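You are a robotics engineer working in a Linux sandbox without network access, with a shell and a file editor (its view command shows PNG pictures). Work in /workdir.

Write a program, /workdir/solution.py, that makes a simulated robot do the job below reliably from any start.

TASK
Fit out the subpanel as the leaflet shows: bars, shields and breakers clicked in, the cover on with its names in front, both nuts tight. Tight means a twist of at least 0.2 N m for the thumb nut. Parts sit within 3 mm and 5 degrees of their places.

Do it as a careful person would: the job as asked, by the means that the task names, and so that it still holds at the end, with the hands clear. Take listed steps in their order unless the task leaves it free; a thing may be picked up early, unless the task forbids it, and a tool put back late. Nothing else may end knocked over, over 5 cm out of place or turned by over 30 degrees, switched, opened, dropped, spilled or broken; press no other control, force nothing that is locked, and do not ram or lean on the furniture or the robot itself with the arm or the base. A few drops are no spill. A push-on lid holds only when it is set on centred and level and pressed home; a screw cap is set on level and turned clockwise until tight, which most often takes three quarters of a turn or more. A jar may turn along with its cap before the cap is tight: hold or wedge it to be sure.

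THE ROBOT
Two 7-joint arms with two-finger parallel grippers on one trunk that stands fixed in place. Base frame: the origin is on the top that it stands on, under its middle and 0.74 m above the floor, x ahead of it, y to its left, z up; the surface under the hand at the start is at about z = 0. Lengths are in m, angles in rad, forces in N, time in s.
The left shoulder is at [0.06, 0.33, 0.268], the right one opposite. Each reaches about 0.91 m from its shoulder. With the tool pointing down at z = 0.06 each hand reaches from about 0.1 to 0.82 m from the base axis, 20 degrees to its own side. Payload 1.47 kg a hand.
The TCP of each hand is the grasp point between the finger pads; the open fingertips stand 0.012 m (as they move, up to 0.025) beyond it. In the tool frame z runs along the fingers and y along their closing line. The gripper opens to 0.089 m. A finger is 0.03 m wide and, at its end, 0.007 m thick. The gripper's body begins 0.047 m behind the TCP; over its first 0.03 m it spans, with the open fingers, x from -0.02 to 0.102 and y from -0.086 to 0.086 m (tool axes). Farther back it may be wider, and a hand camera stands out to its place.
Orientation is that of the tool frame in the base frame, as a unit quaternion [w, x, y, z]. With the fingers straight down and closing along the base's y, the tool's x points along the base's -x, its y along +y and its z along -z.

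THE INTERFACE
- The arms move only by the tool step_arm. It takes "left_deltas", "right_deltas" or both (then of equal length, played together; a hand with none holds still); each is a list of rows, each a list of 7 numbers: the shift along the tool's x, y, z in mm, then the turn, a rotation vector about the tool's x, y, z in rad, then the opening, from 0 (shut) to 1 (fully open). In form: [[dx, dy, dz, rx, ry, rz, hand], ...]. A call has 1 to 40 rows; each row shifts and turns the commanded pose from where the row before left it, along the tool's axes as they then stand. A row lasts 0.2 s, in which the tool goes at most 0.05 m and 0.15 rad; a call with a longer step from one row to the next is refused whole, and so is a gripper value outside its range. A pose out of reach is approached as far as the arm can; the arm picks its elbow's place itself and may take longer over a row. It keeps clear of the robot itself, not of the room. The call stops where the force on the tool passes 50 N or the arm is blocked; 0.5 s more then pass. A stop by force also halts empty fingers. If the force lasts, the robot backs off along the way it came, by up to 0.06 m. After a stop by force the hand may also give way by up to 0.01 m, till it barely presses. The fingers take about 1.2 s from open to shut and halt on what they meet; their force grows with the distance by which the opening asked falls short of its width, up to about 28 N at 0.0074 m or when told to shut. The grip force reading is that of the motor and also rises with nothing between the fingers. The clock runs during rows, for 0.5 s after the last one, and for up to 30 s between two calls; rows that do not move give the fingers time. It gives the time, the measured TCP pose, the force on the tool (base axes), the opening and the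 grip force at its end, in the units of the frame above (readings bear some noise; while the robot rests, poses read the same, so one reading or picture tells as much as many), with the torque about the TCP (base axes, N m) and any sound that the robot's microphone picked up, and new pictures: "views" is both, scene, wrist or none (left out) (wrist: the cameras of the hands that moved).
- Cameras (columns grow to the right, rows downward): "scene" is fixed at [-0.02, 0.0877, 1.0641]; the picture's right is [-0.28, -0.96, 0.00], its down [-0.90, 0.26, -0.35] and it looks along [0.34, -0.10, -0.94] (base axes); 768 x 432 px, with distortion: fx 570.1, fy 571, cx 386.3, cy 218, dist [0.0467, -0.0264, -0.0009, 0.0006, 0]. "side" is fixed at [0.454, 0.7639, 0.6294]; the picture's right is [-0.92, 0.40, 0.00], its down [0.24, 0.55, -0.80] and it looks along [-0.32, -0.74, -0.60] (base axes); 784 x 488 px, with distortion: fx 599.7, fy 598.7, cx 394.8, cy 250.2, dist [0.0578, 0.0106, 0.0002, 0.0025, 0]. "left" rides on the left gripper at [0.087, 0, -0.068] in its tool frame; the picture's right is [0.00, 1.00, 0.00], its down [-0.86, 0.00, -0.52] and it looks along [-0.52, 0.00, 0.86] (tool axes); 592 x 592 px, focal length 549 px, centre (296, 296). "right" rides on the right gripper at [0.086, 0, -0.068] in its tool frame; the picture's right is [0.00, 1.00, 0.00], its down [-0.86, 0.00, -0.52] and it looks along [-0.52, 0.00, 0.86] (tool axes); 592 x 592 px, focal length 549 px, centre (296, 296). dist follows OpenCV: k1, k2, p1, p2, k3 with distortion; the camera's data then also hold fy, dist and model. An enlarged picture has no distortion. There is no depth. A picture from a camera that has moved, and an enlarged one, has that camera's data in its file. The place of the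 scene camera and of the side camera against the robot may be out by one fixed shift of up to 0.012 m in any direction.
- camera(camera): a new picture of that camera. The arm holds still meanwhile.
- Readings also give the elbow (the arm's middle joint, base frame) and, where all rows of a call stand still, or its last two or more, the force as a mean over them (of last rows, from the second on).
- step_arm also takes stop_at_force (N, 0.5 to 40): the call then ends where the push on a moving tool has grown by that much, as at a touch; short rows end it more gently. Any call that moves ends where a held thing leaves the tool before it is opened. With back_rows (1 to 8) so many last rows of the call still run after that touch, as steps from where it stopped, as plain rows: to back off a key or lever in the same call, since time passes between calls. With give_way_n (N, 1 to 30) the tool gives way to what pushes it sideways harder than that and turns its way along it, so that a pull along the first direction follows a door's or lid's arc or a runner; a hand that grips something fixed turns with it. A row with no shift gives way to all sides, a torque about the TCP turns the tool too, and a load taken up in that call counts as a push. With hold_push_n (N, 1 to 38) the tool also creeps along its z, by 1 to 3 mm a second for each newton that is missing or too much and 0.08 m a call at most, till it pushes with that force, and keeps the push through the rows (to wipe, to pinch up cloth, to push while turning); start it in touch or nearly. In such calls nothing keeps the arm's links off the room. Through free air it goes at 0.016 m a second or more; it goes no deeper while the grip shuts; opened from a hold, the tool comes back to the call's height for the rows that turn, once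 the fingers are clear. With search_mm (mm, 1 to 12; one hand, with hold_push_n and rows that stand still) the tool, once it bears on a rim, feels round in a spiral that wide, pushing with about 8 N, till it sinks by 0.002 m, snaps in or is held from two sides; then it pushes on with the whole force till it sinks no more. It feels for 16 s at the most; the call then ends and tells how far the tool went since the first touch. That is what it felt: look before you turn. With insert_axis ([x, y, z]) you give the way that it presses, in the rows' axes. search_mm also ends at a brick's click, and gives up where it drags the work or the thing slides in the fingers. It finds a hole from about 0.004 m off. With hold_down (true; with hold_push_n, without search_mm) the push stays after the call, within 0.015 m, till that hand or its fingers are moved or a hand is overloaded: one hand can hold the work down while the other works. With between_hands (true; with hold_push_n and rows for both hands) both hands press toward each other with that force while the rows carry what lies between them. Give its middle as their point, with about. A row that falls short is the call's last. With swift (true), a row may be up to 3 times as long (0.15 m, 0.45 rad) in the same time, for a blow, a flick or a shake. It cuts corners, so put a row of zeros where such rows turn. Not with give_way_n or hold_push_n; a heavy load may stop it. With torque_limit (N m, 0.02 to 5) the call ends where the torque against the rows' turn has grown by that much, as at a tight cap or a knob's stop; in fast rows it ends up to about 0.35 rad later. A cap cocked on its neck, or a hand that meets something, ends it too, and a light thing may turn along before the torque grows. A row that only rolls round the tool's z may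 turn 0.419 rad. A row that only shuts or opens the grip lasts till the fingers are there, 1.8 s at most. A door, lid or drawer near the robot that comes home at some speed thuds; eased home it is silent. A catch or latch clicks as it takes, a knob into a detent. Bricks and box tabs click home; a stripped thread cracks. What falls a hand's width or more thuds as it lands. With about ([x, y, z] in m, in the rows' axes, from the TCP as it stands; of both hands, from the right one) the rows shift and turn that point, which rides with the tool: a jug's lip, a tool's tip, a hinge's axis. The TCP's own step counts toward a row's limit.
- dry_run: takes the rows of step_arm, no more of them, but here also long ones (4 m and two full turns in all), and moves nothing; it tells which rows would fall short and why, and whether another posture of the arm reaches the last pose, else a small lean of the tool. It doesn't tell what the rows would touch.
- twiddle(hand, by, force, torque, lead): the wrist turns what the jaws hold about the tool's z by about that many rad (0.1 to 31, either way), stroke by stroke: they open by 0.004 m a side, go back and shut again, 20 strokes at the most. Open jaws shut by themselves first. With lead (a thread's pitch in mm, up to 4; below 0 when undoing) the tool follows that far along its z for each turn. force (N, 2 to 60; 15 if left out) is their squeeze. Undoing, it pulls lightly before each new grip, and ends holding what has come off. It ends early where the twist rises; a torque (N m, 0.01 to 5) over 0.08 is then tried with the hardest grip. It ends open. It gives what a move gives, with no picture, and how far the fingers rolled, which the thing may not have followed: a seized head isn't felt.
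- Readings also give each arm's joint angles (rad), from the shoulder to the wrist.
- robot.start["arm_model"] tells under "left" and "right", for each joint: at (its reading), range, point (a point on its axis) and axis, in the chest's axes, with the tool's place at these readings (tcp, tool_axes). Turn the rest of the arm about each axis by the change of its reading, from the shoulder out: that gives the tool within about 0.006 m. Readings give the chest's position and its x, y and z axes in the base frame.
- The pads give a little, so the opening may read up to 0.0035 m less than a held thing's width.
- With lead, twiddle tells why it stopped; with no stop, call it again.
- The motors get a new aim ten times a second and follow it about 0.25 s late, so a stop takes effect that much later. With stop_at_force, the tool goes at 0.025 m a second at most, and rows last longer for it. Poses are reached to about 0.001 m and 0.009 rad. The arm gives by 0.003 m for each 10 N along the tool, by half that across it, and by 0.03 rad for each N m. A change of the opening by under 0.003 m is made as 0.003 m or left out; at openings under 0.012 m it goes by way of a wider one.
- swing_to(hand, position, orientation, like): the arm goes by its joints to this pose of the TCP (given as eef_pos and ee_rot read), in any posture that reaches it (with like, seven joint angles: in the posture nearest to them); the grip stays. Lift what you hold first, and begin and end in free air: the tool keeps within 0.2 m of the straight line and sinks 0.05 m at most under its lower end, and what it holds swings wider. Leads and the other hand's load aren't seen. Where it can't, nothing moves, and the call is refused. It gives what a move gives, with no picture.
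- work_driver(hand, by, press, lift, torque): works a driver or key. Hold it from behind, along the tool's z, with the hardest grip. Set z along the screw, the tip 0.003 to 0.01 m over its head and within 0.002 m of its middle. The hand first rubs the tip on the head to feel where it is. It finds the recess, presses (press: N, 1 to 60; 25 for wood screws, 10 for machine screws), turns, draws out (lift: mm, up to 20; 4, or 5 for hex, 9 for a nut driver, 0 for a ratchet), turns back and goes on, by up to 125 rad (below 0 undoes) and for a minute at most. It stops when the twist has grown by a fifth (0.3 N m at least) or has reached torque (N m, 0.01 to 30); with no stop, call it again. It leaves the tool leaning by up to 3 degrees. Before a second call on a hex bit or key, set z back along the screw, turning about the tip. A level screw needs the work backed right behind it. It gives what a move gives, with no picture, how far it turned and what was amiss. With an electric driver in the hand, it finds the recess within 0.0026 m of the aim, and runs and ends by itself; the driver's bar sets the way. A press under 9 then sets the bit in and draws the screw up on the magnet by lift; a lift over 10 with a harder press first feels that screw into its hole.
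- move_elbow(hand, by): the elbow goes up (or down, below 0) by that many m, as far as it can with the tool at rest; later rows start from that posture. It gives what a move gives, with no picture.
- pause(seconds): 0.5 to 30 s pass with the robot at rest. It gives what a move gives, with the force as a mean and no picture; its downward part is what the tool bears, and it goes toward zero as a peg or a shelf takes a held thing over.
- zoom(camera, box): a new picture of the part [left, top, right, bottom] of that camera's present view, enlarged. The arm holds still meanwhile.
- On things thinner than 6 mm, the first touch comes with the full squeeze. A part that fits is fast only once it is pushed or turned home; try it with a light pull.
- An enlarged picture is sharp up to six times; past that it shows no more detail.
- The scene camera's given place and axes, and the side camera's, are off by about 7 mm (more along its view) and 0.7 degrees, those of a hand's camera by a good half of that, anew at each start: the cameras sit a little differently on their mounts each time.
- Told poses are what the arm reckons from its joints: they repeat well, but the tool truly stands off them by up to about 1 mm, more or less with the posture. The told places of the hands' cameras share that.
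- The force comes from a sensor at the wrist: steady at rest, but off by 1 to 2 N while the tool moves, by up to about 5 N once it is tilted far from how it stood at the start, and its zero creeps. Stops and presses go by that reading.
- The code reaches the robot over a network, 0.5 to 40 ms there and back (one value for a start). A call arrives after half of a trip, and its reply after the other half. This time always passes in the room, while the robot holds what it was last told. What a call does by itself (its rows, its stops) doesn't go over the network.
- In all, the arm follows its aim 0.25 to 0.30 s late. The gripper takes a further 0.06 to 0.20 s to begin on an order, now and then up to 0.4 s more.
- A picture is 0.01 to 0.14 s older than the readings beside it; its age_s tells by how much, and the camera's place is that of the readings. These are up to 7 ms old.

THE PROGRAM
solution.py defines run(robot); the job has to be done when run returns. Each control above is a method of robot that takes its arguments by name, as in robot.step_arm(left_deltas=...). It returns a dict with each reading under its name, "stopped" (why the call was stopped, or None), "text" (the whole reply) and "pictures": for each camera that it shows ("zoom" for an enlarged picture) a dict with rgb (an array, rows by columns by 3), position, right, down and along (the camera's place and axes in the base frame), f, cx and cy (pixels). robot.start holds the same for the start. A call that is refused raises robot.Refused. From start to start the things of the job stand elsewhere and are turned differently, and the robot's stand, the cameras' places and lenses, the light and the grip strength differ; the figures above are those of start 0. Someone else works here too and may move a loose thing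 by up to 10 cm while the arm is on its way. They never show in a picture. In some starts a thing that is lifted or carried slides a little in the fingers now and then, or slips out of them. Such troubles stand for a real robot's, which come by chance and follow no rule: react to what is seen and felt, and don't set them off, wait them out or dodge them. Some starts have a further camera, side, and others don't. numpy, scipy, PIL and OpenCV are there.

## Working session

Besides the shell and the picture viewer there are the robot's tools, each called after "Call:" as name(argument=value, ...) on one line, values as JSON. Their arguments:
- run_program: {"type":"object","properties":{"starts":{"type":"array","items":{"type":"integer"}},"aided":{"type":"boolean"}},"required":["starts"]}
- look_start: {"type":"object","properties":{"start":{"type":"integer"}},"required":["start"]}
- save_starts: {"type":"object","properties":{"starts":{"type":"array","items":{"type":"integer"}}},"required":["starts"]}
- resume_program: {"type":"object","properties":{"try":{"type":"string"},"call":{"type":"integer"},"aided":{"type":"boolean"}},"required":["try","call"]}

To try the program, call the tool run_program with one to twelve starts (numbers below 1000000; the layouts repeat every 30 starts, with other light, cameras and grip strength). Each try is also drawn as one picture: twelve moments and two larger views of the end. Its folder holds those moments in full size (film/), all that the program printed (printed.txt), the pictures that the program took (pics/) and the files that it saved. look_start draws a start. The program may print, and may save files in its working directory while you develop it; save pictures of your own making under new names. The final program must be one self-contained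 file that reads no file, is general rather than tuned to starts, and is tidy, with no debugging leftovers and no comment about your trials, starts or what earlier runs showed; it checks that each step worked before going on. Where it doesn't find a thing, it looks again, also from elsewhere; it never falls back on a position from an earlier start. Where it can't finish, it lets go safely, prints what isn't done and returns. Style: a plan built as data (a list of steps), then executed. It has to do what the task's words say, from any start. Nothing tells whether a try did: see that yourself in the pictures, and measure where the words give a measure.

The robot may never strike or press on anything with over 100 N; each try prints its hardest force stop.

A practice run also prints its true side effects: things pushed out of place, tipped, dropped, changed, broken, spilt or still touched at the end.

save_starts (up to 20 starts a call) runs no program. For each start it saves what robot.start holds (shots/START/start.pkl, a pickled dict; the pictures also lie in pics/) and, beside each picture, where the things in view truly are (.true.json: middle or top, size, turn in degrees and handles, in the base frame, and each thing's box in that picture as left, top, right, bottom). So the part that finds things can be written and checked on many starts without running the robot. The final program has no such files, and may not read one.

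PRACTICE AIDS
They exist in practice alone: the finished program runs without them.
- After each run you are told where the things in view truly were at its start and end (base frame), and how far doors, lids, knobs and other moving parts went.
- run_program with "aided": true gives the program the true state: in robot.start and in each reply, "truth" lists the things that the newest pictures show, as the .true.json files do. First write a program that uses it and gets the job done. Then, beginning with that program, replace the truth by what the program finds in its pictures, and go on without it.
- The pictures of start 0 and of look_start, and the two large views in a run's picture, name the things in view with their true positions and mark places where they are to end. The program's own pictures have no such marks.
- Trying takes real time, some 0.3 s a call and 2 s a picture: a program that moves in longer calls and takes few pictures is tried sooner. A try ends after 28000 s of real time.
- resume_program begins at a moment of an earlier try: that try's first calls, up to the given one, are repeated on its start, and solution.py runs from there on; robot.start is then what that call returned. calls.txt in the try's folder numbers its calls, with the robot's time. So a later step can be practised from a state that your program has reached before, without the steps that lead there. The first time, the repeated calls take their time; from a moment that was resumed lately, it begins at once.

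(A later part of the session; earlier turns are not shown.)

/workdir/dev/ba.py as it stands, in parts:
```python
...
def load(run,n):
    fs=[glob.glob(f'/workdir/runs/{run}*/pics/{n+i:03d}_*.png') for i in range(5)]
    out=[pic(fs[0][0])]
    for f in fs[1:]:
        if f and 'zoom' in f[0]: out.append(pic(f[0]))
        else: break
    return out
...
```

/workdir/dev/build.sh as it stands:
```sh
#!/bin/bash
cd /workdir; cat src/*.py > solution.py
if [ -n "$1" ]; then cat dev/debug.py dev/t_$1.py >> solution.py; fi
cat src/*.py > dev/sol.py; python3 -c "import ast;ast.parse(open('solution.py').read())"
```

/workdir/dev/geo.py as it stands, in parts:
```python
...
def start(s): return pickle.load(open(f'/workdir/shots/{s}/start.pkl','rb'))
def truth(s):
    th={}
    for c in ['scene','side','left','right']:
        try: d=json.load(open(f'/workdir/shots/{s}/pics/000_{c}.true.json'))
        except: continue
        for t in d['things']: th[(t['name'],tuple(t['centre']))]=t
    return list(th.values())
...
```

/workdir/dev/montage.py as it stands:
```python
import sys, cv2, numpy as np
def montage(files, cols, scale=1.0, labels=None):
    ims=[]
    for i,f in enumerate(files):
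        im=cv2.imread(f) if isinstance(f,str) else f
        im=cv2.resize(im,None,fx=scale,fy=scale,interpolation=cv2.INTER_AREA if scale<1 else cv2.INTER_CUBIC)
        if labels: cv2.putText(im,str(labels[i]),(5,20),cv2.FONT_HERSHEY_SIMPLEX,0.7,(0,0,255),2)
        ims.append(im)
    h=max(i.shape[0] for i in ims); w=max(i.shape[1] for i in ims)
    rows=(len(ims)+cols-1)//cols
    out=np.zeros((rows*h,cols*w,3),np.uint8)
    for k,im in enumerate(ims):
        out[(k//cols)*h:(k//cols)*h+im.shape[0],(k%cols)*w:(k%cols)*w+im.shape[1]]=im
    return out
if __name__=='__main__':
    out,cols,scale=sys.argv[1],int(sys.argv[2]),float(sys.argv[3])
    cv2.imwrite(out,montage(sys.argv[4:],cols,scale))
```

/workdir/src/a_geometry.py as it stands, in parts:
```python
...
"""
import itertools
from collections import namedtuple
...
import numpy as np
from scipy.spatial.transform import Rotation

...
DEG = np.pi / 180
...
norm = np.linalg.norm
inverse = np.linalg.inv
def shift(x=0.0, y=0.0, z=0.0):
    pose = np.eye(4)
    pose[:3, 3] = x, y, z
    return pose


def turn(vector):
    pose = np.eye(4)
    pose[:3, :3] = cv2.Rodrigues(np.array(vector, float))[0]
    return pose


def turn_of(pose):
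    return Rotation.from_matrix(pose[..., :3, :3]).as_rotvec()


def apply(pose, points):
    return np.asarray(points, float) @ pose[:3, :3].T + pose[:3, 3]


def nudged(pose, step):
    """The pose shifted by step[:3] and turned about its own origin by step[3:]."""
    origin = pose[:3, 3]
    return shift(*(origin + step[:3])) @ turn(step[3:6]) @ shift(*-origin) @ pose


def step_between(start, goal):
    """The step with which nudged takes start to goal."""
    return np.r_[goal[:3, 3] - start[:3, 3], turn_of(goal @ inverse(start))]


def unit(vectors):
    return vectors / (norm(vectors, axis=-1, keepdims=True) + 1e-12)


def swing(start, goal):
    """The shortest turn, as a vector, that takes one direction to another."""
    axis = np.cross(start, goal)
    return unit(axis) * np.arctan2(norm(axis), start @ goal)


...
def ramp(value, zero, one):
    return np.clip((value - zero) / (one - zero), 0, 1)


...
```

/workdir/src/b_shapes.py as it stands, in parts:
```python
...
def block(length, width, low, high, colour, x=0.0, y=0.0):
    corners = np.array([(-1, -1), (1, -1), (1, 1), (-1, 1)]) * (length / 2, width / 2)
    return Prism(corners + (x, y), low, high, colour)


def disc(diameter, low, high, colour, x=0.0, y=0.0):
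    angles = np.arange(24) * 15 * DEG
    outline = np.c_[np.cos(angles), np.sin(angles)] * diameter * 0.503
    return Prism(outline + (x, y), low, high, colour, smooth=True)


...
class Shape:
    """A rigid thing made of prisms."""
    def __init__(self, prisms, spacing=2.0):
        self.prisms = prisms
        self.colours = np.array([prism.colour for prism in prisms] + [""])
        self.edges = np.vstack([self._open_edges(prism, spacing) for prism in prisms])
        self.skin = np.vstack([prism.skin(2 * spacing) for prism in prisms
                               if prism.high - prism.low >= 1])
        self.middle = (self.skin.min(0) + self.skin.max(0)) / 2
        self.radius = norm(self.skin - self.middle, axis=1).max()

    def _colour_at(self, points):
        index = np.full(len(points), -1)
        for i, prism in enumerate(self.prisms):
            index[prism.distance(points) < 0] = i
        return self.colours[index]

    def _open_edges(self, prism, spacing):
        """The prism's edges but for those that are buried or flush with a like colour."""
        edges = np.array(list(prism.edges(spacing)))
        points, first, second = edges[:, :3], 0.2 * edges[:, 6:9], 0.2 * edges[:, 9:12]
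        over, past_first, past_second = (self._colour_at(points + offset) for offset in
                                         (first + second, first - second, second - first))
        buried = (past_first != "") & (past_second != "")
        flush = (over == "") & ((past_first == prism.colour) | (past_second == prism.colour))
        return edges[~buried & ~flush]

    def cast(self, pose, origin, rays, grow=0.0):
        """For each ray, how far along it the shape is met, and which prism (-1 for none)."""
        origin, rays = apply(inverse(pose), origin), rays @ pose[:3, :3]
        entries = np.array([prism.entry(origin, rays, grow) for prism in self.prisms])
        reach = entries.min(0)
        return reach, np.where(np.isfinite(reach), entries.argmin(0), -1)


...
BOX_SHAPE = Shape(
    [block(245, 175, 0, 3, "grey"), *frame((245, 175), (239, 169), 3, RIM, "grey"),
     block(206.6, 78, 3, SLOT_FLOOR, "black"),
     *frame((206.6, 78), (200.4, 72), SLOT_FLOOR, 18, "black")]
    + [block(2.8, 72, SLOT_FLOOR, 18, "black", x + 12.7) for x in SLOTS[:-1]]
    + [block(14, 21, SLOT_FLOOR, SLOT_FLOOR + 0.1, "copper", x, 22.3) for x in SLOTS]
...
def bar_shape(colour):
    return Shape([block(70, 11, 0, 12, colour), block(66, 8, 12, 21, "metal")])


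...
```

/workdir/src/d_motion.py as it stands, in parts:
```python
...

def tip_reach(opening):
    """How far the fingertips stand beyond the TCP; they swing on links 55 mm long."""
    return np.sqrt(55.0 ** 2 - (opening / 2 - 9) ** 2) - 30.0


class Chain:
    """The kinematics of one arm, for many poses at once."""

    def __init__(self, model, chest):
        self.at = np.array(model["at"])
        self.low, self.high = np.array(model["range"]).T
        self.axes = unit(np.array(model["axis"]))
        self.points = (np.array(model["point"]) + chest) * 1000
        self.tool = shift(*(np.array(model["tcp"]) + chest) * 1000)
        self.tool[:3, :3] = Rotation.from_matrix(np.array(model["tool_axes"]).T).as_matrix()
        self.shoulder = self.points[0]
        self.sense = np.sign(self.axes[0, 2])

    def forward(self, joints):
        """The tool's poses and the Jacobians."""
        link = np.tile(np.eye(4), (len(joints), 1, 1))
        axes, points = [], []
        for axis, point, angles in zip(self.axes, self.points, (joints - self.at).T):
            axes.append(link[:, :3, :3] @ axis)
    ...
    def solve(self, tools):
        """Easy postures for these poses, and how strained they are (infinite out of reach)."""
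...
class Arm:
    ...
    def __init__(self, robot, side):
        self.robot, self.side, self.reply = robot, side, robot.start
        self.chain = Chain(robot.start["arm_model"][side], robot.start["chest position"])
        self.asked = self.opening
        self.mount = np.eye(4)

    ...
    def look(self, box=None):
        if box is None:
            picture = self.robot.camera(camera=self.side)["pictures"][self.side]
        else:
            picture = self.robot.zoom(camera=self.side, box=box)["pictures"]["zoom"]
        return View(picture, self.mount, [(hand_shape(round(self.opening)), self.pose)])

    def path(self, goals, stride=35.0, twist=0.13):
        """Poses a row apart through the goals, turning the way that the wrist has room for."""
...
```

```bash
cd /workdir; grep -v camera runs/006_start1/log.txt | sed 's/F\[.*q\[/q[/; s/array//g' | cut -c1-130 | head -40; python3 dev/montage.py view/a.jpg 6 0.5 $(ls runs/006_start1/pics/*.png | grep -v 000_ | head -18)
```

```text
  #1 step_ l t1.9 p[380.    9.3 300.5] q[ 0.17 -0.11  0.58  1.93  0.06  1.3  -2.41]  
  #2 step_ r t2.9 p[ 380. -406.  300.] q[-0.98 -0.64  0.56  2.3   0.33  1.4   2.58]  
  #3 step_ r t6.8 p[ 219.5 -560.9  260.8] q[-0.59 -0.72 -0.29  2.53 -0.2   1.32  0.19]  
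  #4 swing r t7.9 p[ 219.4 -560.1  260.2] q[-0.94 -0.69 -0.02  2.54 -0.02  1.3   0.01] {'hand': 'right'} 
  #5 step_ l t16.4 p[331.8 -18.  375.2] q[ 0.7   0.33  0.49  1.23 -0.39  2.1   2.55]  
  #6 step_ l t17.1 p[330.8 -19.  377.3] q[ 0.73  0.35  0.47  1.2  -0.4   2.13  2.67]  
  #7 swing l t18.5 p[331.3 -18.8 377.7] q[ 1.1   0.33 -0.04  1.2  -0.28  2.09  2.56] {'hand': 'left'} 
mid [ 1.3  -0.01  0.86] [0.33 0.01 0.26] (([[ 1.09,  0.31, -0.02,  1.22, -0.28,  2.08,  2.56]]), ([0.36]))
  #9 step_ l t20.2 p[305.8  62.  214.7] q[ 0.98 -0.29 -0.1   2.37 -0.12  1.13  2.37]  
cal [ 0.29 -0.59 -0.09] [-0.26 -0.2  -0.26] (([[ 0.86, -0.29,  0.01,  2.36, -0.08,  1.14,  2.35]]), ([0.28]))
  #11 step_ l t23.6 p[346.4   8.1 213.9] q[ 1.16 -0.17 -0.28  2.28 -0.14  0.96  0.83]  
cal [-0.19 -0.39 -0.89] [0.09 0.35 0.1 ] (([[ 0.87, -0.17,  0.01,  2.29, -0.09,  0.95,  0.79]]), ([0.03]))
  #13 step_ l t26.9 p[292.8 -32.5 214.6] q[ 1.39 -0.18 -0.4   2.29 -0.01  0.95 -0.71]  
  #14 swing l t28.2 p[292.8 -32.4 214.3] q[ 0.98 -0.17 -0.01  2.29  0.08  0.95 -0.78] {'hand': 'left'} 
cal [ 0.31  0.19 -0.49] [ 0.08 -0.07  0.4 ] (([[ 0.98, -0.17, -0.01,  2.29,  0.09,  0.95, -0.79]]), ([0.03]))
  #16 step_ l t31.5 p[251.5  21.3 214.7] q[ 1.11 -0.29 -0.14  2.36  0.05  1.14 -2.31]  
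cal [ 0.09 -0.21 -0.09] [ 0.05  0.1  -0.02] (([[ 0.98, -0.29, -0.01,  2.36,  0.08,  1.14, -2.35]]), ([0.28]))
  #18 step_ l t33.7 p[325.5  28.7 140. ] q[ 0.97  0.04 -0.33  2.27  0.48  1.09 -2.31]  
cal [1.19 0.69 0.23] [-0.04 -0.18  0.12] (([[ 0.64,  0.04,  0.01,  2.27,  0.46,  1.08, -2.29]]), ([0.35]))
  #20 step_ l t36.0 p[345.8  14.3 390.3] q[ 1.02 -0.24 -0.1   1.86 -0.15  1.44 -2.21]  
leaf [-0.97 -0.7  -0.32] [ 0.03  0.07 -0.34] (([[ 0.88, -0.24,  0.01,  1.86, -0.12,  1.43, -2.23]]), ([0.26]))
  #22 step_ l t40.0 p[289.4 344.  317. ] q[ 0.42 -1.   -0.64  2.47  0.02  1.54 -1.54]  
  #23 swing l t41.6 p[289.3 344.  316.8] q[-0.42 -0.73 -0.11  2.45  0.41  1.68 -2.06] {'hand': 'left'} 
tray [-0.7   0.21 -0.04] [-0.31  0.01  0.33] (([[-0.46, -0.72, -0.08,  2.44,  0.42,  1.69, -2.09]]), ([0.29]))
  #25 step_ l t45.6 p[347.9 305.7 273.2] q[-0.79 -1.08  0.6   2.59  0.61  1.38 -0.5 ]  
  #26 swing l t47.3 p[348.3 306.1 272.7] q[ 0.09 -0.84  0.01  2.64 -0.02  1.15  0.11] {'hand': 'left'} 
tray [ 0.06  1.1  -0.71] [0.08 0.19 0.35] (([[ 0.09, -0.84,  0.01,  2.64, -0.02,  1.15,  0.1 ]]), ([0.]))
  #28 step_ l t49.7 p[218.8 559.7 260.5] q[-0.47 -0.75 -0.39  2.53 -0.27  1.34  0.27]  
  #29 swing l t51.0 p[219.1 559.4 260.5] q[-0.94 -0.69 -0.02  2.54 -0.01  1.3   0.  ] {'hand': 'left'} 
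  #30 step_ r t55.3 p[327.6  58.9 377.4] q[-1.42 -1.06  1.33  0.9   0.69  2.33  1.9 ]  
mid [-2.4   0.11  0.56] [-0.23 -0.16  0.04] (([[ 1.13,  0.5 , -0.04,  0.95, -0.27,  2.17,  2.57]]), ([0.86]))
  #32 step_ r t57.9 p[308.2 -31.4 214.3] q[-0.69 -1.09  1.19  2.21  0.86  1.54  1.55]  
  #33 swing r t61.1 p[308.7 -31.8 214.5] q[ 0.86 -0.21  0.05  2.29 -0.07  1.12  2.33] {'hand': 'right'} 
cal [ 1.12  0.46 -0.29] [ 0.5  -0.14  0.04] (([[ 0.91, -0.2 ,  0.01,  2.28, -0.09,  1.13,  2.35]]), ([0.28]))
  #35 step_ r t64.5 p[345.6  24.3 214.5] q[ 0.93 -0.09 -0.01  2.2  -0.09  0.95  0.79]  
cal [-0.66  0.72 -0.29] [-0.08 -0.01 -0.07] (([[ 0.92, -0.09,  0.  ,  2.2 , -0.09,  0.95,  0.79]]), ([0.03]))
  #37 step_ r t67.8 p[290.   61.5 214.5] q[ 1.02 -0.09 -0.01  2.2   0.09  0.95 -0.79]  
cal [-0.42 -0.76 -0.29] [-0.07 -0.07  0.03] (([[ 1.01, -0.09, -0.  ,  2.2 ,  0.09,  0.95, -0.79]]), ([0.03]))
  #39 step_ r t71.2 p[251.3   6.7 214.6] q[ 1.19 -0.2  -0.16  2.28  0.05  1.14 -2.32]  
cal [-0.44  0.28 -0.19] [-0.27  0.09 -0.05] (([[ 1.02, -0.2 , -0.01,  2.29,  0.09,  1.13, -2.35]]), ([0.28]))
```

View /workdir/view/a.jpg

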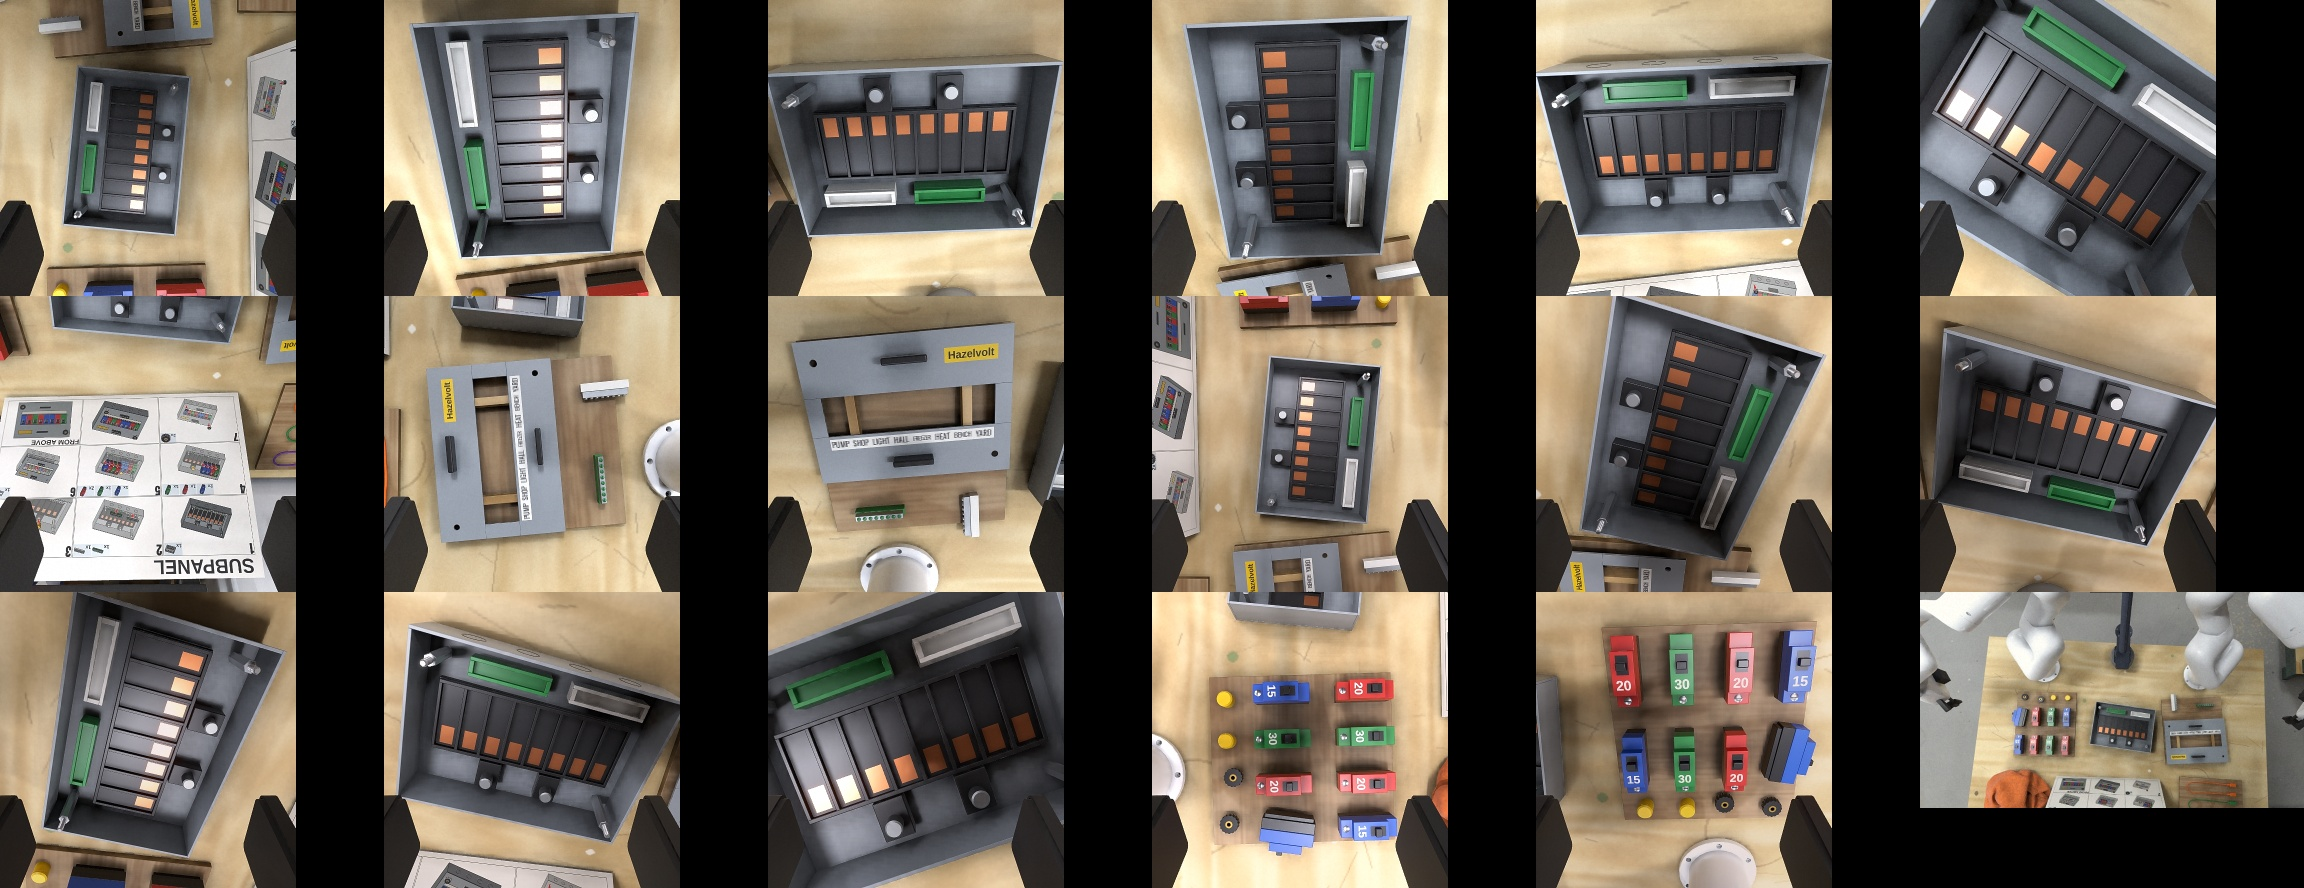

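```bash
cd /workdir; python3 - <<'E'
import sys; sys.path.insert(0,'/workdir/dev')
from geo import *; from montage import *
ims=[]
for s in range(30):
    d=start(s); o=[]
    for c in ('left','right'):
        rgb=d['pictures'][c]['rgb']; h=cv2.cvtColor(rgb.astype(np.float32)/255,cv2.COLOR_RGB2HSV)
        m=(abs(h[...,0]-42)<12)&(h[...,1]>0.22)&(h[...,1]<0.62)&(h[...,2]>0.4)
        o.append(np.median(h[m],0).round(2).tolist() if m.sum()>8000 else None)
    ims.append(d['pictures']['right']['rgb'][...,::-1])
    print(s,[[round(x,2) for x in a] if a else None for a in o],end='; ')
cv2.imwrite('view/a.jpg',montage(ims,8,0.33))
E
```

```text
0 [[42.3, 0.33, 0.66], [42.0, 0.29, 0.81]]; 1 [[38.75, 0.29, 0.68], [35.53, 0.32, 0.91]]; 2 [[40.0, 0.39, 0.49], [40.0, 0.35, 0.57]]; 3 [[39.07, 0.41, 0.75], [40.45, 0.38, 0.89]]; 4 [[40.47, 0.34, 0.55], [40.0, 0.33, 0.85]]; 5 [[36.52, 0.4, 0.57], [37.5, 0.37, 0.67]]; 6 [[38.53, 0.42, 0.78], [40.95, 0.37, 0.83]]; 7 [[40.83, 0.37, 0.71], [39.37, 0.36, 0.78]]; 8 [[38.3, 0.28, 0.67], [41.74, 0.28, 0.73]]; 9 [[42.44, 0.33, 0.69], [43.33, 0.3, 0.91]]; 10 [[40.8, 0.32, 0.57], [38.57, 0.32, 0.75]]; 11 [[37.74, 0.39, 0.57], [39.18, 0.34, 0.56]]; 12 [[42.22, 0.37, 0.54], [38.92, 0.37, 0.76]]; 13 [[32.31, 0.46, 0.71], [36.92, 0.36, 0.84]]; 14 [[40.0, 0.37, 0.7], [41.54, 0.34, 0.85]]; 15 [[39.73, 0.4, 0.7], [39.62, 0.36, 0.62]]; 16 [[39.23, 0.42, 0.59], [37.43, 0.41, 0.86]]; 17 [[42.67, 0.35, 0.56], [38.92, 0.35, 0.81]]; 18 [[38.64, 0.35, 0.67], [42.13, 0.3, 0.67]]; 19 [[41.69, 0.3, 0.62], [38.78, 0.34, 0.84]]; 20 [[35.79, 0.43, 0.64], [37.5, 0.39, 0.81]]; 21 [[37.4, 0.43, 0.74], [37.5, 0.41, 0.75]]; 22 [[37.67, 0.35, 0.55], [37.5, 0.33, 0.9]]; 23 [[38.28, 0.37, 0.65], [42.55, 0.3, 0.76]]; 24 [[39.23, 0.34, 0.5], [51.67, 0.3, 0.47]]; 25 [[37.94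, 0.37, 0.65], [36.67, 0.37, 0.71]]; 26 [[46.15, 0.28, 0.69], [39.0, 0.33, 0.87]]; 27 [[38.82, 0.37, 0.55], [42.0, 0.32, 0.73]]; 28 [[36.52, 0.36, 0.72], [40.0, 0.31, 0.87]]; 29 [[39.64, 0.3, 0.7], [41.25, 0.28, 0.74]]; 
```

View /workdir/view/a.jpg

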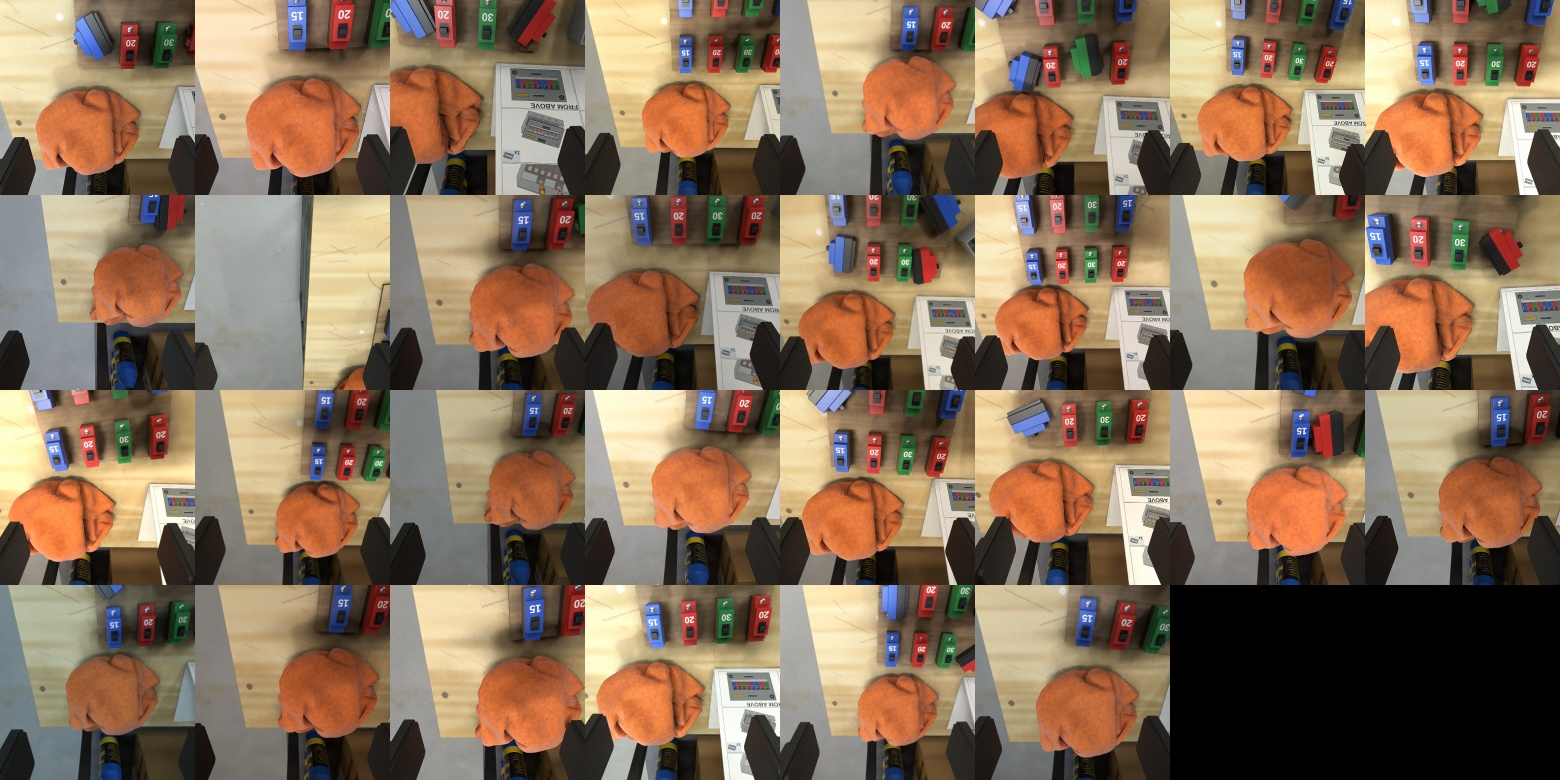

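```bash
cd /workdir; python3 - <<'E'
s=open('src/b_shapes.py').read()
s=s.replace('''    return Shape([block(70, 11, 0, 12, colour), block(66, 8, 12, 21, "metal")])
''','''    heads = "green" if colour == "green" else "metal"
    return Shape([block(70, 11, 0, 12, colour), block(66, 8, 12, 21, "metal")]
                 + [disc(6, 21, 23, heads, (i - 3.5) * 8.1, corners=12) for i in range(8)])
''')
s=s.replace('''def disc(diameter, low, high, colour, x=0.0, y=0.0):
    angles = np.arange(24) * 15 * DEG
    outline = np.c_[np.cos(angles), np.sin(angles)] * diameter * 0.503
''','''def disc(diameter, low, high, colour, x=0.0, y=0.0, corners=24):
    angles = np.arange(corners) * 2 * np.pi / corners
    outline = np.c_[np.cos(angles), np.sin(angles)] * diameter / 2 / np.cos(np.pi / corners)
''')
s+='''def tip_reach(opening):
    """How far the fingertips stand beyond the TCP; they swing on links 55 mm long."""
    return np.sqrt(55.0 ** 2 - (opening / 2 - 9) ** 2) - 30.0


@functools.lru_cache(maxsize=None)
def hand_shape(opening):
    """The gripper with its camera, in the tool frame; the two pads come first."""
    half, tip = opening / 2, tip_reach(opening)
    knuckle = 56 + 0.62 * half
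    finger = [(32, half, half + 7.5, tip - 40, tip), (16, half, half + 13, tip - 40, tip - 9),
              (30, half + 3, half + 17, tip - 52, tip - 38),
              (24, half + 3, half + 27, tip - 62, tip - 46),
              (24, half + 3, half + 35, tip - 72, tip - 54), (13, 40, knuckle, -90, tip - 64)]
    return Shape([block(width, outer - inner, low, high, "black", 0, sign * (inner + outer) / 2)
                  for width, inner, outer, low, high in finger for sign in (-1, 1)]
                 + [block(56, 98, -90, -47, "white"), block(72, 96, -150, -90, "white"),
                    block(76, 76, -250, -150, "white"), block(26, 34, -120, -82, "black", -42),
                    block(50, 12, -122, -86, "black", 55), block(36, 28, -97, -64, "black", 88)],
                 4.0)


'''
s=s.replace('''        self.edges = np.vstack([self._open_edges(prism, spacing) for prism in prisms])
''','').replace('''        self.prisms = prisms
''','''        self.prisms, self.spacing = prisms, spacing
''').replace('''    def _colour_at(self''','''    @functools.cached_property
    def edges(self):
        return np.vstack([self._open_edges(prism) for prism in self.prisms])

    def _colour_at(self''').replace('_open_edges(self, prism, spacing)','_open_edges(self, prism)').replace('prism.edges(spacing)','prism.edges(self.spacing)')
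open('src/b_shapes.py','w').write(s)
s=open('src/d_motion.py').read()
i=s.index('def tip_reach'); j=s.index('class Chain'); s=s[:i]+s[j:]
open('src/d_motion.py','w').write(s)
s=open('src/a_geometry.py').read().replace('import itertools','import functools\nimport itertools'); open('src/a_geometry.py','w').write(s)
E
cat > src/c_vision.py <<'E'
# ---------------------------------------------------------------- vision

class View:
    """A picture with its camera; screens are the (shape, pose) pairs that block the sight."""

    def __init__(self, picture, mount=np.eye(4), screens=()):
        self.focal = np.array([picture["f"], picture.get("fy", picture["f"])])
        self.centre = np.array([picture["cx"], picture["cy"]]) - 0.5
        rgb = np.asarray(picture["rgb"], np.float32)
        if picture.get("dist") is not None:
            matrix = np.vstack([np.c_[np.diag(self.focal), self.centre], Z])
            rgb = cv2.undistort(rgb, matrix, np.asarray(picture["dist"], float))
        self.rgb = cv2.GaussianBlur(rgb, (0, 0), 0.7)
        self.size = np.array(rgb.shape[1::-1])
        self.told = shift(*np.array(picture["position"]) * 1000)
        axes = np.stack([picture["right"], picture["down"], picture["along"]], 1)
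        self.told[:3, :3] = Rotation.from_matrix(axes).as_matrix()
        self.pose, self.screens = self.told @ mount, list(screens)

    @property
    def eye(self):
        return self.pose[:3, 3]

    def project(self, points):
        local = (points - self.eye) @ self.pose[:3, :3]
        return local[..., :2] / np.maximum(local[..., 2:], 1) * self.focal + self.centre

    def rays(self, pixels):
        flat = (np.atleast_2d(pixels) - self.centre) / self.focal
        return np.c_[flat, np.ones(len(flat))] @ self.pose[:3, :3].T

    def at_height(self, pixels, height):
        rays = self.rays(pixels)
        return self.eye + rays * (height - self.eye[2]) / np.minimum(rays[:, 2:], -0.05)

    def scale(self, points):
        """Pixels to the mm at these points."""
        return self.focal[0] / np.maximum((points - self.eye) @ self.pose[:3, 2], 30)

    def frames(self, pixels, border=3):
        return ((pixels > border) & (pixels < self.size - 1 - border)).all(-1)

    def sees(self, points, screens=()):
        seen = self.frames(self.project(points))
        rays = points - self.eye
        for shape, pose in [*self.screens, *screens]:
            aside = norm(np.cross(unit(rays), apply(pose, shape.middle) - self.eye), axis=1)
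            near = seen & (aside < shape.radius + 2)
            if near.any():
                seen[near] = shape.cast(pose, self.eye, rays[near], 1.0)[0] > 1
        return seen

    @functools.cached_property
    def likeness(self):
        """For each look that a surface may have, how well each pixel fits it, from 0 to 1."""
        hue, depth, value = cv2.split(cv2.cvtColor(self.rgb / 255, cv2.COLOR_RGB2HSV))
        depth = depth * ramp(value, 0.03, 0.15)

        def tint(middle, width, pale, full):
            off = np.abs((hue - middle + 180) % 360 - 180)
            return ramp(off, width + 6, width) * ramp(depth, pale, full)

        looks = {"red": tint(352, 14, 0.1, 0.2), "green": tint(135, 35, 0.1, 0.22),
                 "blue": tint(225, 15, 0.24, 0.34), "yellow": tint(49, 8, 0.5, 0.64),
                 "brass": tint(43, 7, 0.25, 0.4) * ramp(value, 0.15, 0.3)}
        wood = tint(32, 22, 0.08, 0.22)
        grey = (1 - wood) * ramp(depth, 0.45, 0.3) * (1 - looks["red"]) * (1 - looks["green"])
        light = value / cv2.blur(value, (81, 81)).clip(0.05)
        pale = value * (1 - depth)
        looks.update(grey=grey, foreign=1 - wood, bright=ramp(light, 0.9, 1.3),
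                     white=ramp(pale / cv2.blur(pale, (81, 81)).clip(0.05), 1.0, 1.8),
                     dark=np.maximum(grey * ramp(light, 1.4, 0.8), ramp(light, 0.6, 0.35)))
        return {name: look.astype(np.float32) for name, look in looks.items()}


Cue = namedtuple("Cue", "look colours weight")


def stencils(view, shape, pose, cues, cell):
    """For each cue, a filter that answers to its look on the shape but not round it."""
    middle = apply(pose, shape.middle)
    half = int(1.15 * shape.radius * view.scale(middle) / cell) + 4
    steps = np.arange(-half, half + 1) * cell
    pixels = view.project(middle) + np.stack(np.meshgrid(steps, steps), -1).reshape(-1, 2)
    met = shape.cast(pose, view.eye, view.rays(pixels))[1].reshape(len(steps), -1)
    for cue in cues:
        inside = np.isin(shape.colours, cue.colours)[met].astype(np.float32)
        ring = cv2.dilate(inside, np.ones((5, 5), np.uint8)) - inside
        yield cue.weight * (inside / max(inside.sum(), 1) - ring / max(ring.sum(), 1))


def colour_scores(view, shape, poses, cues, span):
    """Slides each pose over the table by up to span; gives its best score and place there."""
    middle = apply(poses[0], shape.middle)
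    cell = np.clip(shape.radius / 18, 1.5, 5) * view.scale(middle)
    slide = int(span * view.scale(middle) / cell)
    half = slide + int(1.3 * shape.radius * view.scale(middle) / cell) + 6
    corner = view.project(middle) - half * cell
    grid = np.c_[np.eye(2) * cell / 2, corner - cell / 4]
    crops = [cv2.resize(cv2.warpAffine(view.likeness[cue.look], grid, (4 * half + 2,) * 2,
                                       flags=cv2.WARP_INVERSE_MAP | cv2.INTER_LINEAR),
                        None, fx=0.5, fy=0.5, interpolation=cv2.INTER_AREA) for cue in cues]
    window = slice(half - slide, half + slide + 1)
    for pose in poses:
        answer = sum(cv2.filter2D(crop, -1, stencil)[window, window] for crop, stencil
                     in zip(crops, stencils(view, shape, pose, cues, cell)))
        _, score, _, best = cv2.minMaxLoc(answer)
        before = apply(pose, shape.middle)
        after = view.at_height(corner + (np.array(best) + half - slide) * cell, before[2])[0]
        yield score, shift(*(after - before)) @ pose


class Probe:
    """The contrast in a picture across the visible edges of a shape."""

    def __init__(self, view, shape, pose, reach, screens=()):
        edges = shape.edges
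        sight = apply(inverse(pose), view.eye) - edges[:, :3]
        first, second = ((sight * edges[:, i:i + 3]).sum(1) > 0 for i in (6, 9))
        edges = edges[np.where(edges[:, 12] > 0, first ^ second, first | second)]
        edges = edges[view.sees(apply(pose, edges[:, :3]), screens)]
        rays = apply(pose, edges[:, :3]) - view.eye
        self.edges = edges[shape.cast(pose, view.eye, rays, -0.2)[0] > 1]
        self.points, self.reach = apply(pose, self.edges[:, :3]), reach
        self.pixels = view.project(self.points)
        along = unit(view.project(self.points + self.edges[:, 3:6] @ pose[:3, :3].T) - self.pixels)
        across = np.c_[-along[:, 1], along[:, 0]]
        self.gain = np.stack([((view.project(self.points + 0.1 * axis) - self.pixels)
                               * across).sum(1) * 10 for axis in (X, Y, Z)], 1)
        self.contrast = np.zeros((len(self.points), 2 * reach + 1))
        if len(self.points):
            steps = np.arange(-reach - 0.5, reach + 1)[:, None]
            lines = self.pixels[:, None] + steps * across[:, None]
            colours = sum(cv2.remap(view.rgb, np.float32(lines + aside * along[:, None]), None,
                                    cv2.INTER_LINEAR, borderMode=cv2.BORDER_REPLICATE)
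                          for aside in (-1.5, 0, 1.5)) / 3
            self.contrast = norm(np.diff(colours, axis=1), axis=2)

    def jacobian(self, origin):
        """Pixels across each edge for a nudge of the shape about origin."""
        return np.c_[self.gain, np.cross(self.points - origin, self.gain)]

    @functools.cached_property
    def peaks(self):
        """Where the contrast peaks along each line, and how clearly (0 for no peak)."""
        before, here, after = self.contrast[:, :-2], self.contrast[:, 1:-1], self.contrast[:, 2:]
        fine = 0.5 * (after - before) / np.maximum(2 * here - before - after, 1e-3)
        nearby = maximum_filter1d(self.contrast, 7, axis=1)[:, 1:-1]
        peak = (here > before) & (here >= after) & (here > 0.5 * nearby) & (here > 3)
        return np.arange(1 - self.reach, self.reach) + fine * peak, peak * here / (here + 12)

    def match(self, moved, width):
        """How far each edge, moved by so many pixels, is off its peak, and the weight of that."""
        places, clarity = self.peaks
        off = places - moved[:, None]
        weights = clarity * np.exp(-0.5 * (off / width) ** 2)
        best = np.arange(len(off)), weights.argmax(1)
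        return off[best], weights[best]


def slack(across, up, tilt, heading):
    """How far a pose may be off: in mm across and up, in degrees of tilt and heading."""
    return np.array([across, across, up, tilt * DEG, tilt * DEG, heading * DEG]) + 1e-6


def rough_step(probes, origin, doubt):
    """The nudge that lays the most edges on contrast, found by narrowing random search."""
    jacobian = np.vstack([probe.jacobian(origin) for probe in probes])
    clarity = np.vstack([probe.peaks[1] for probe in probes])
    thin = len(clarity) // 700 + 1
    jacobian, clarity = jacobian[::thin], np.pad(clarity[::thin], ((0, 0), (3, 3)))
    draw, lines = np.random.default_rng(0), np.arange(len(clarity))[:, None]
    steps = draw.normal(size=(1500, 6)) * doubt
    for share, blur in ((0.4, 1.6), (0.2, 1.2), (0.1, 0.9), (0.05, 0.7)):
        places = np.rint(jacobian @ steps.T).astype(int) + clarity.shape[1] // 2
        scores = gaussian_filter1d(clarity, blur)[lines, places.clip(0, clarity.shape[1] - 1)]
        best = steps[np.argsort(-scores.sum(0) * (1 - 0.004 * ((steps / doubt) ** 2).sum(1)))[:20]]
        steps = np.vstack([best, best.repeat(30, 0) + draw.normal(size=(600, 6)) * doubt * share])
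    return best[0]


Fit = namedtuple("Fit", "pose support count")


def fit(views, shape, pose, doubt, screens=()):
    """Lays the shape's edges on those in the views; support is the share that found one."""
    guess, scale = pose, max(view.scale(apply(pose, shape.middle)) for view in views)
    wide = int(np.clip(2 * scale * (doubt[:3].max() + shape.radius * doubt[3:].max()), 6, 45))
    for reach in (wide, wide // 3 + 5, 5):
        probes = [Probe(view, shape, pose, reach, screens) for view in views]
        jacobians = [probe.jacobian(pose[:3, 3]) for probe in probes]
        jacobian = np.vstack(jacobians)
        if len(jacobian) < 10:
            return Fit(guess, 0.0, 0)
        drift, step = step_between(guess, pose), np.zeros(6)
        if reach > 5:
            step = rough_step(probes, pose[:3, 3], doubt * (1 if reach == wide else 0.3))
        for width in (1.5, 1.2, 1.0, 0.8, 0.8):
            off, weights = np.hstack([probe.match(part @ step, width)
                                      for probe, part in zip(probes, jacobians)])
            stiffness = 2 / doubt ** 2
            step = step + np.linalg.solve(jacobian.T * weights @ jacobian + np.diag(stiffness),
                                          jacobian.T * weights @ off - stiffness * (drift + step))
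        pose = nudged(pose, step)
    return Fit(pose, float(np.minimum(2 * weights, 1).mean()), len(weights))


def calibrate(views, shape, pose):
    """How the camera truly sits on the hand, and the pose of the shape that the views show."""
    mount = np.eye(4)
    doubt = np.r_[slack(50, 0.7, 0.1, 20), 4, 4, 5, np.full(3, 0.6 * DEG)]
    for loose in (slack(5, 4, 0.6, 1.5), slack(1.5, 1.5, 0.3, 0.5)):
        normal, pull = np.diag(1 / doubt ** 2), np.zeros(12)
        pull[2:5] = -np.r_[pose[2, 3], swing(Z, pose[:3, 2])[:2]] / doubt[2:5] ** 2
        pull[6:] = -step_between(np.eye(4), mount) / doubt[6:] ** 2
        for view in views:
            seen = fit([view], shape, pose, loose)
            probe = Probe(view, shape, seen.pose, 3)
            by_shape = probe.jacobian(pose[:3, 3])
            by_mount = -probe.jacobian(view.eye) @ np.kron(np.eye(2), view.pose[:3, :3])
            jacobian = np.c_[by_shape, by_mount]
            weight = 20 * ramp(seen.support, 0.25, 0.45) / max(len(jacobian), 1)
            normal += weight * jacobian.T @ jacobian
            pull += weight * jacobian.T @ by_shape @ step_between(pose, seen.pose)
        step = np.linalg.solve(normal, pull)
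        pose, mount = nudged(pose, step[:6]), nudged(mount, step[6:])
        for view in views:
            view.pose = view.told @ mount
    return mount, pose


E
sed -i 's/^from scipy.spatial.transform import Rotation/from scipy.ndimage import gaussian_filter1d, maximum_filter1d\nfrom scipy.spatial.transform import Rotation/' src/a_geometry.py
cat > dev/vt.py <<'E'
import sys; sys.path.insert(0,'/workdir/dev')
from sol import *
import pickle, geo, time, glob
from montage import montage
np.set_printoptions(precision=2, suppress=True, linewidth=200)
def fmt(p): return f"{p[:3,3].round(1)} r{(turn_of(p)/DEG).round(2)}"
def fstep(s): return f"{s[:3].round(2)} {(s[3:]/DEG).round(2)}"
def data(run): return pickle.load(open(glob.glob(f'/workdir/runs/{run}/data.pkl')[0],'rb'))
def mkview(d,mount=np.eye(4)): return View(d['pic'],mount,[(hand_shape(round(d['opening'])),d['tool'])] if 'tool' in d else [])
def overlay(view,items,z=2,crop=None):
    im=cv2.resize(view.rgb[...,::-1].clip(0,255).astype(np.uint8),None,fx=z,fy=z,interpolation=cv2.INTER_CUBIC); allp=[]
    for shape,pose in items:
        p=Probe(view,shape,pose,5,[i for i in items if i[1] is not pose])
        if not len(p.points): continue
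        off,w=p.match(np.zeros(len(p.points)),0.8); allp.append(p.pixels)
        for q,k in zip(p.pixels,w): cv2.circle(im,tuple(int(a) for a in np.rint(((q+.5)*z-.5)*16)),12,(0,255,255) if k>0.25 else (255,0,255),-1,cv2.LINE_AA,4)
    if crop:
        c=(view.project(apply(items[0][1],items[0][0].middle))*z); im=cv2.getRectSubPix(im,(crop,crop),tuple(map(float,c)))
    return im
def true_box(s):
    t=[t for t in geo.truth(s%30) if t['name']=='subpanel box'][0]
    return shift(t['centre'][0]*1000,t['centre'][1]*1000,0)@turn(Z*t['yaw']*DEG)
E
dev/build.sh collect; cat > dev/t1.py <<'E'
from vt import *
for s in (1,2):
    D=data(f'006_start{s}')
    for side in ('left','right'):
        V=[mkview(d) for d in D if d['side']==side and d['tag'] in('mid','cal')]
        t=time.time(); m,p=calibrate(V,BOX_SHAPE,true_box(s)); print(s,side,'mount',fmt(m),'box',fmt(p),time.time()-t)
        for v in V:
            f=fit([v],BOX_SHAPE,p,slack(1.5,1.5,.3,.5)); print('   ',fstep(step_between(p,f.pose)),round(f.support,2),f.count)
cv2.imwrite('/workdir/view/a.jpg',overlay(v,[(BOX_SHAPE,f.pose)]),[1,92])
E
python3 dev/t1.py
```

```text
1 left mount [0. 0. 0.] r[0. 0. 0.] box [299.  15.   0.] r[ -0.  -0. -95.] 0.19318151473999023
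    [0. 0. 0.] [0. 0. 0.] 0.0 0
    [0. 0. 0.] [0. 0. 0.] 0.0 0
    [0. 0. 0.] [0. 0. 0.] 0.0 0
    [0. 0. 0.] [0. 0. 0.] 0.0 0
    [0. 0. 0.] [0. 0. 0.] 0.0 0
    [0. 0. 0.] [0. 0. 0.] 0.0 0
1 right mount [0. 0. 0.] r[0. 0. 0.] box [299.  15.   0.] r[ -0.  -0. -95.] 0.056678056716918945
    [0. 0. 0.] [0. 0. 0.] 0.0 0
    [0. 0. 0.] [0. 0. 0.] 0.0 0
    [0. 0. 0.] [0. 0. 0.] 0.0 0
    [0. 0. 0.] [0. 0. 0.] 0.0 0
    [0. 0. 0.] [0. 0. 0.] 0.0 0
    [0. 0. 0.] [0. 0. 0.] 0.0 0
2 left mount [0. 0. 0.] r[0. 0. 0.] box [356. 123.   0.] r[ 0.  0. 87.] 0.05773162841796875
    [0. 0. 0.] [ 0.  0. -0.] 0.0 0
    [0. 0. 0.] [ 0.  0. -0.] 0.0 0
    [0. 0. 0.] [ 0.  0. -0.] 0.0 0
    [0. 0. 0.] [ 0.  0. -0.] 0.0 0
    [0. 0. 0.] [ 0.  0. -0.] 0.0 0
    [0. 0. 0.] [ 0.  0. -0.] 0.0 0
2 right mount [0. 0. 0.] r[0. 0. 0.] box [356. 123.   0.] r[ 0.  0. 87.] 0.05686616897583008
    [0. 0. 0.] [ 0.  0. -0.] 0.0 0
    [0. 0. 0.] [ 0.  0. -0.] 0.0 0
    [0. 0. 0.] [ 0.  0. -0.] 0.0 0
    [0. 0. 0.] [ 0.  0. -0.] 0.0 0
    [0. 0. 0.] [ 0.  0. -0.] 0.0 0
    [0. 0. 0.] [ 0.  0. -0.] 0.0 0
```

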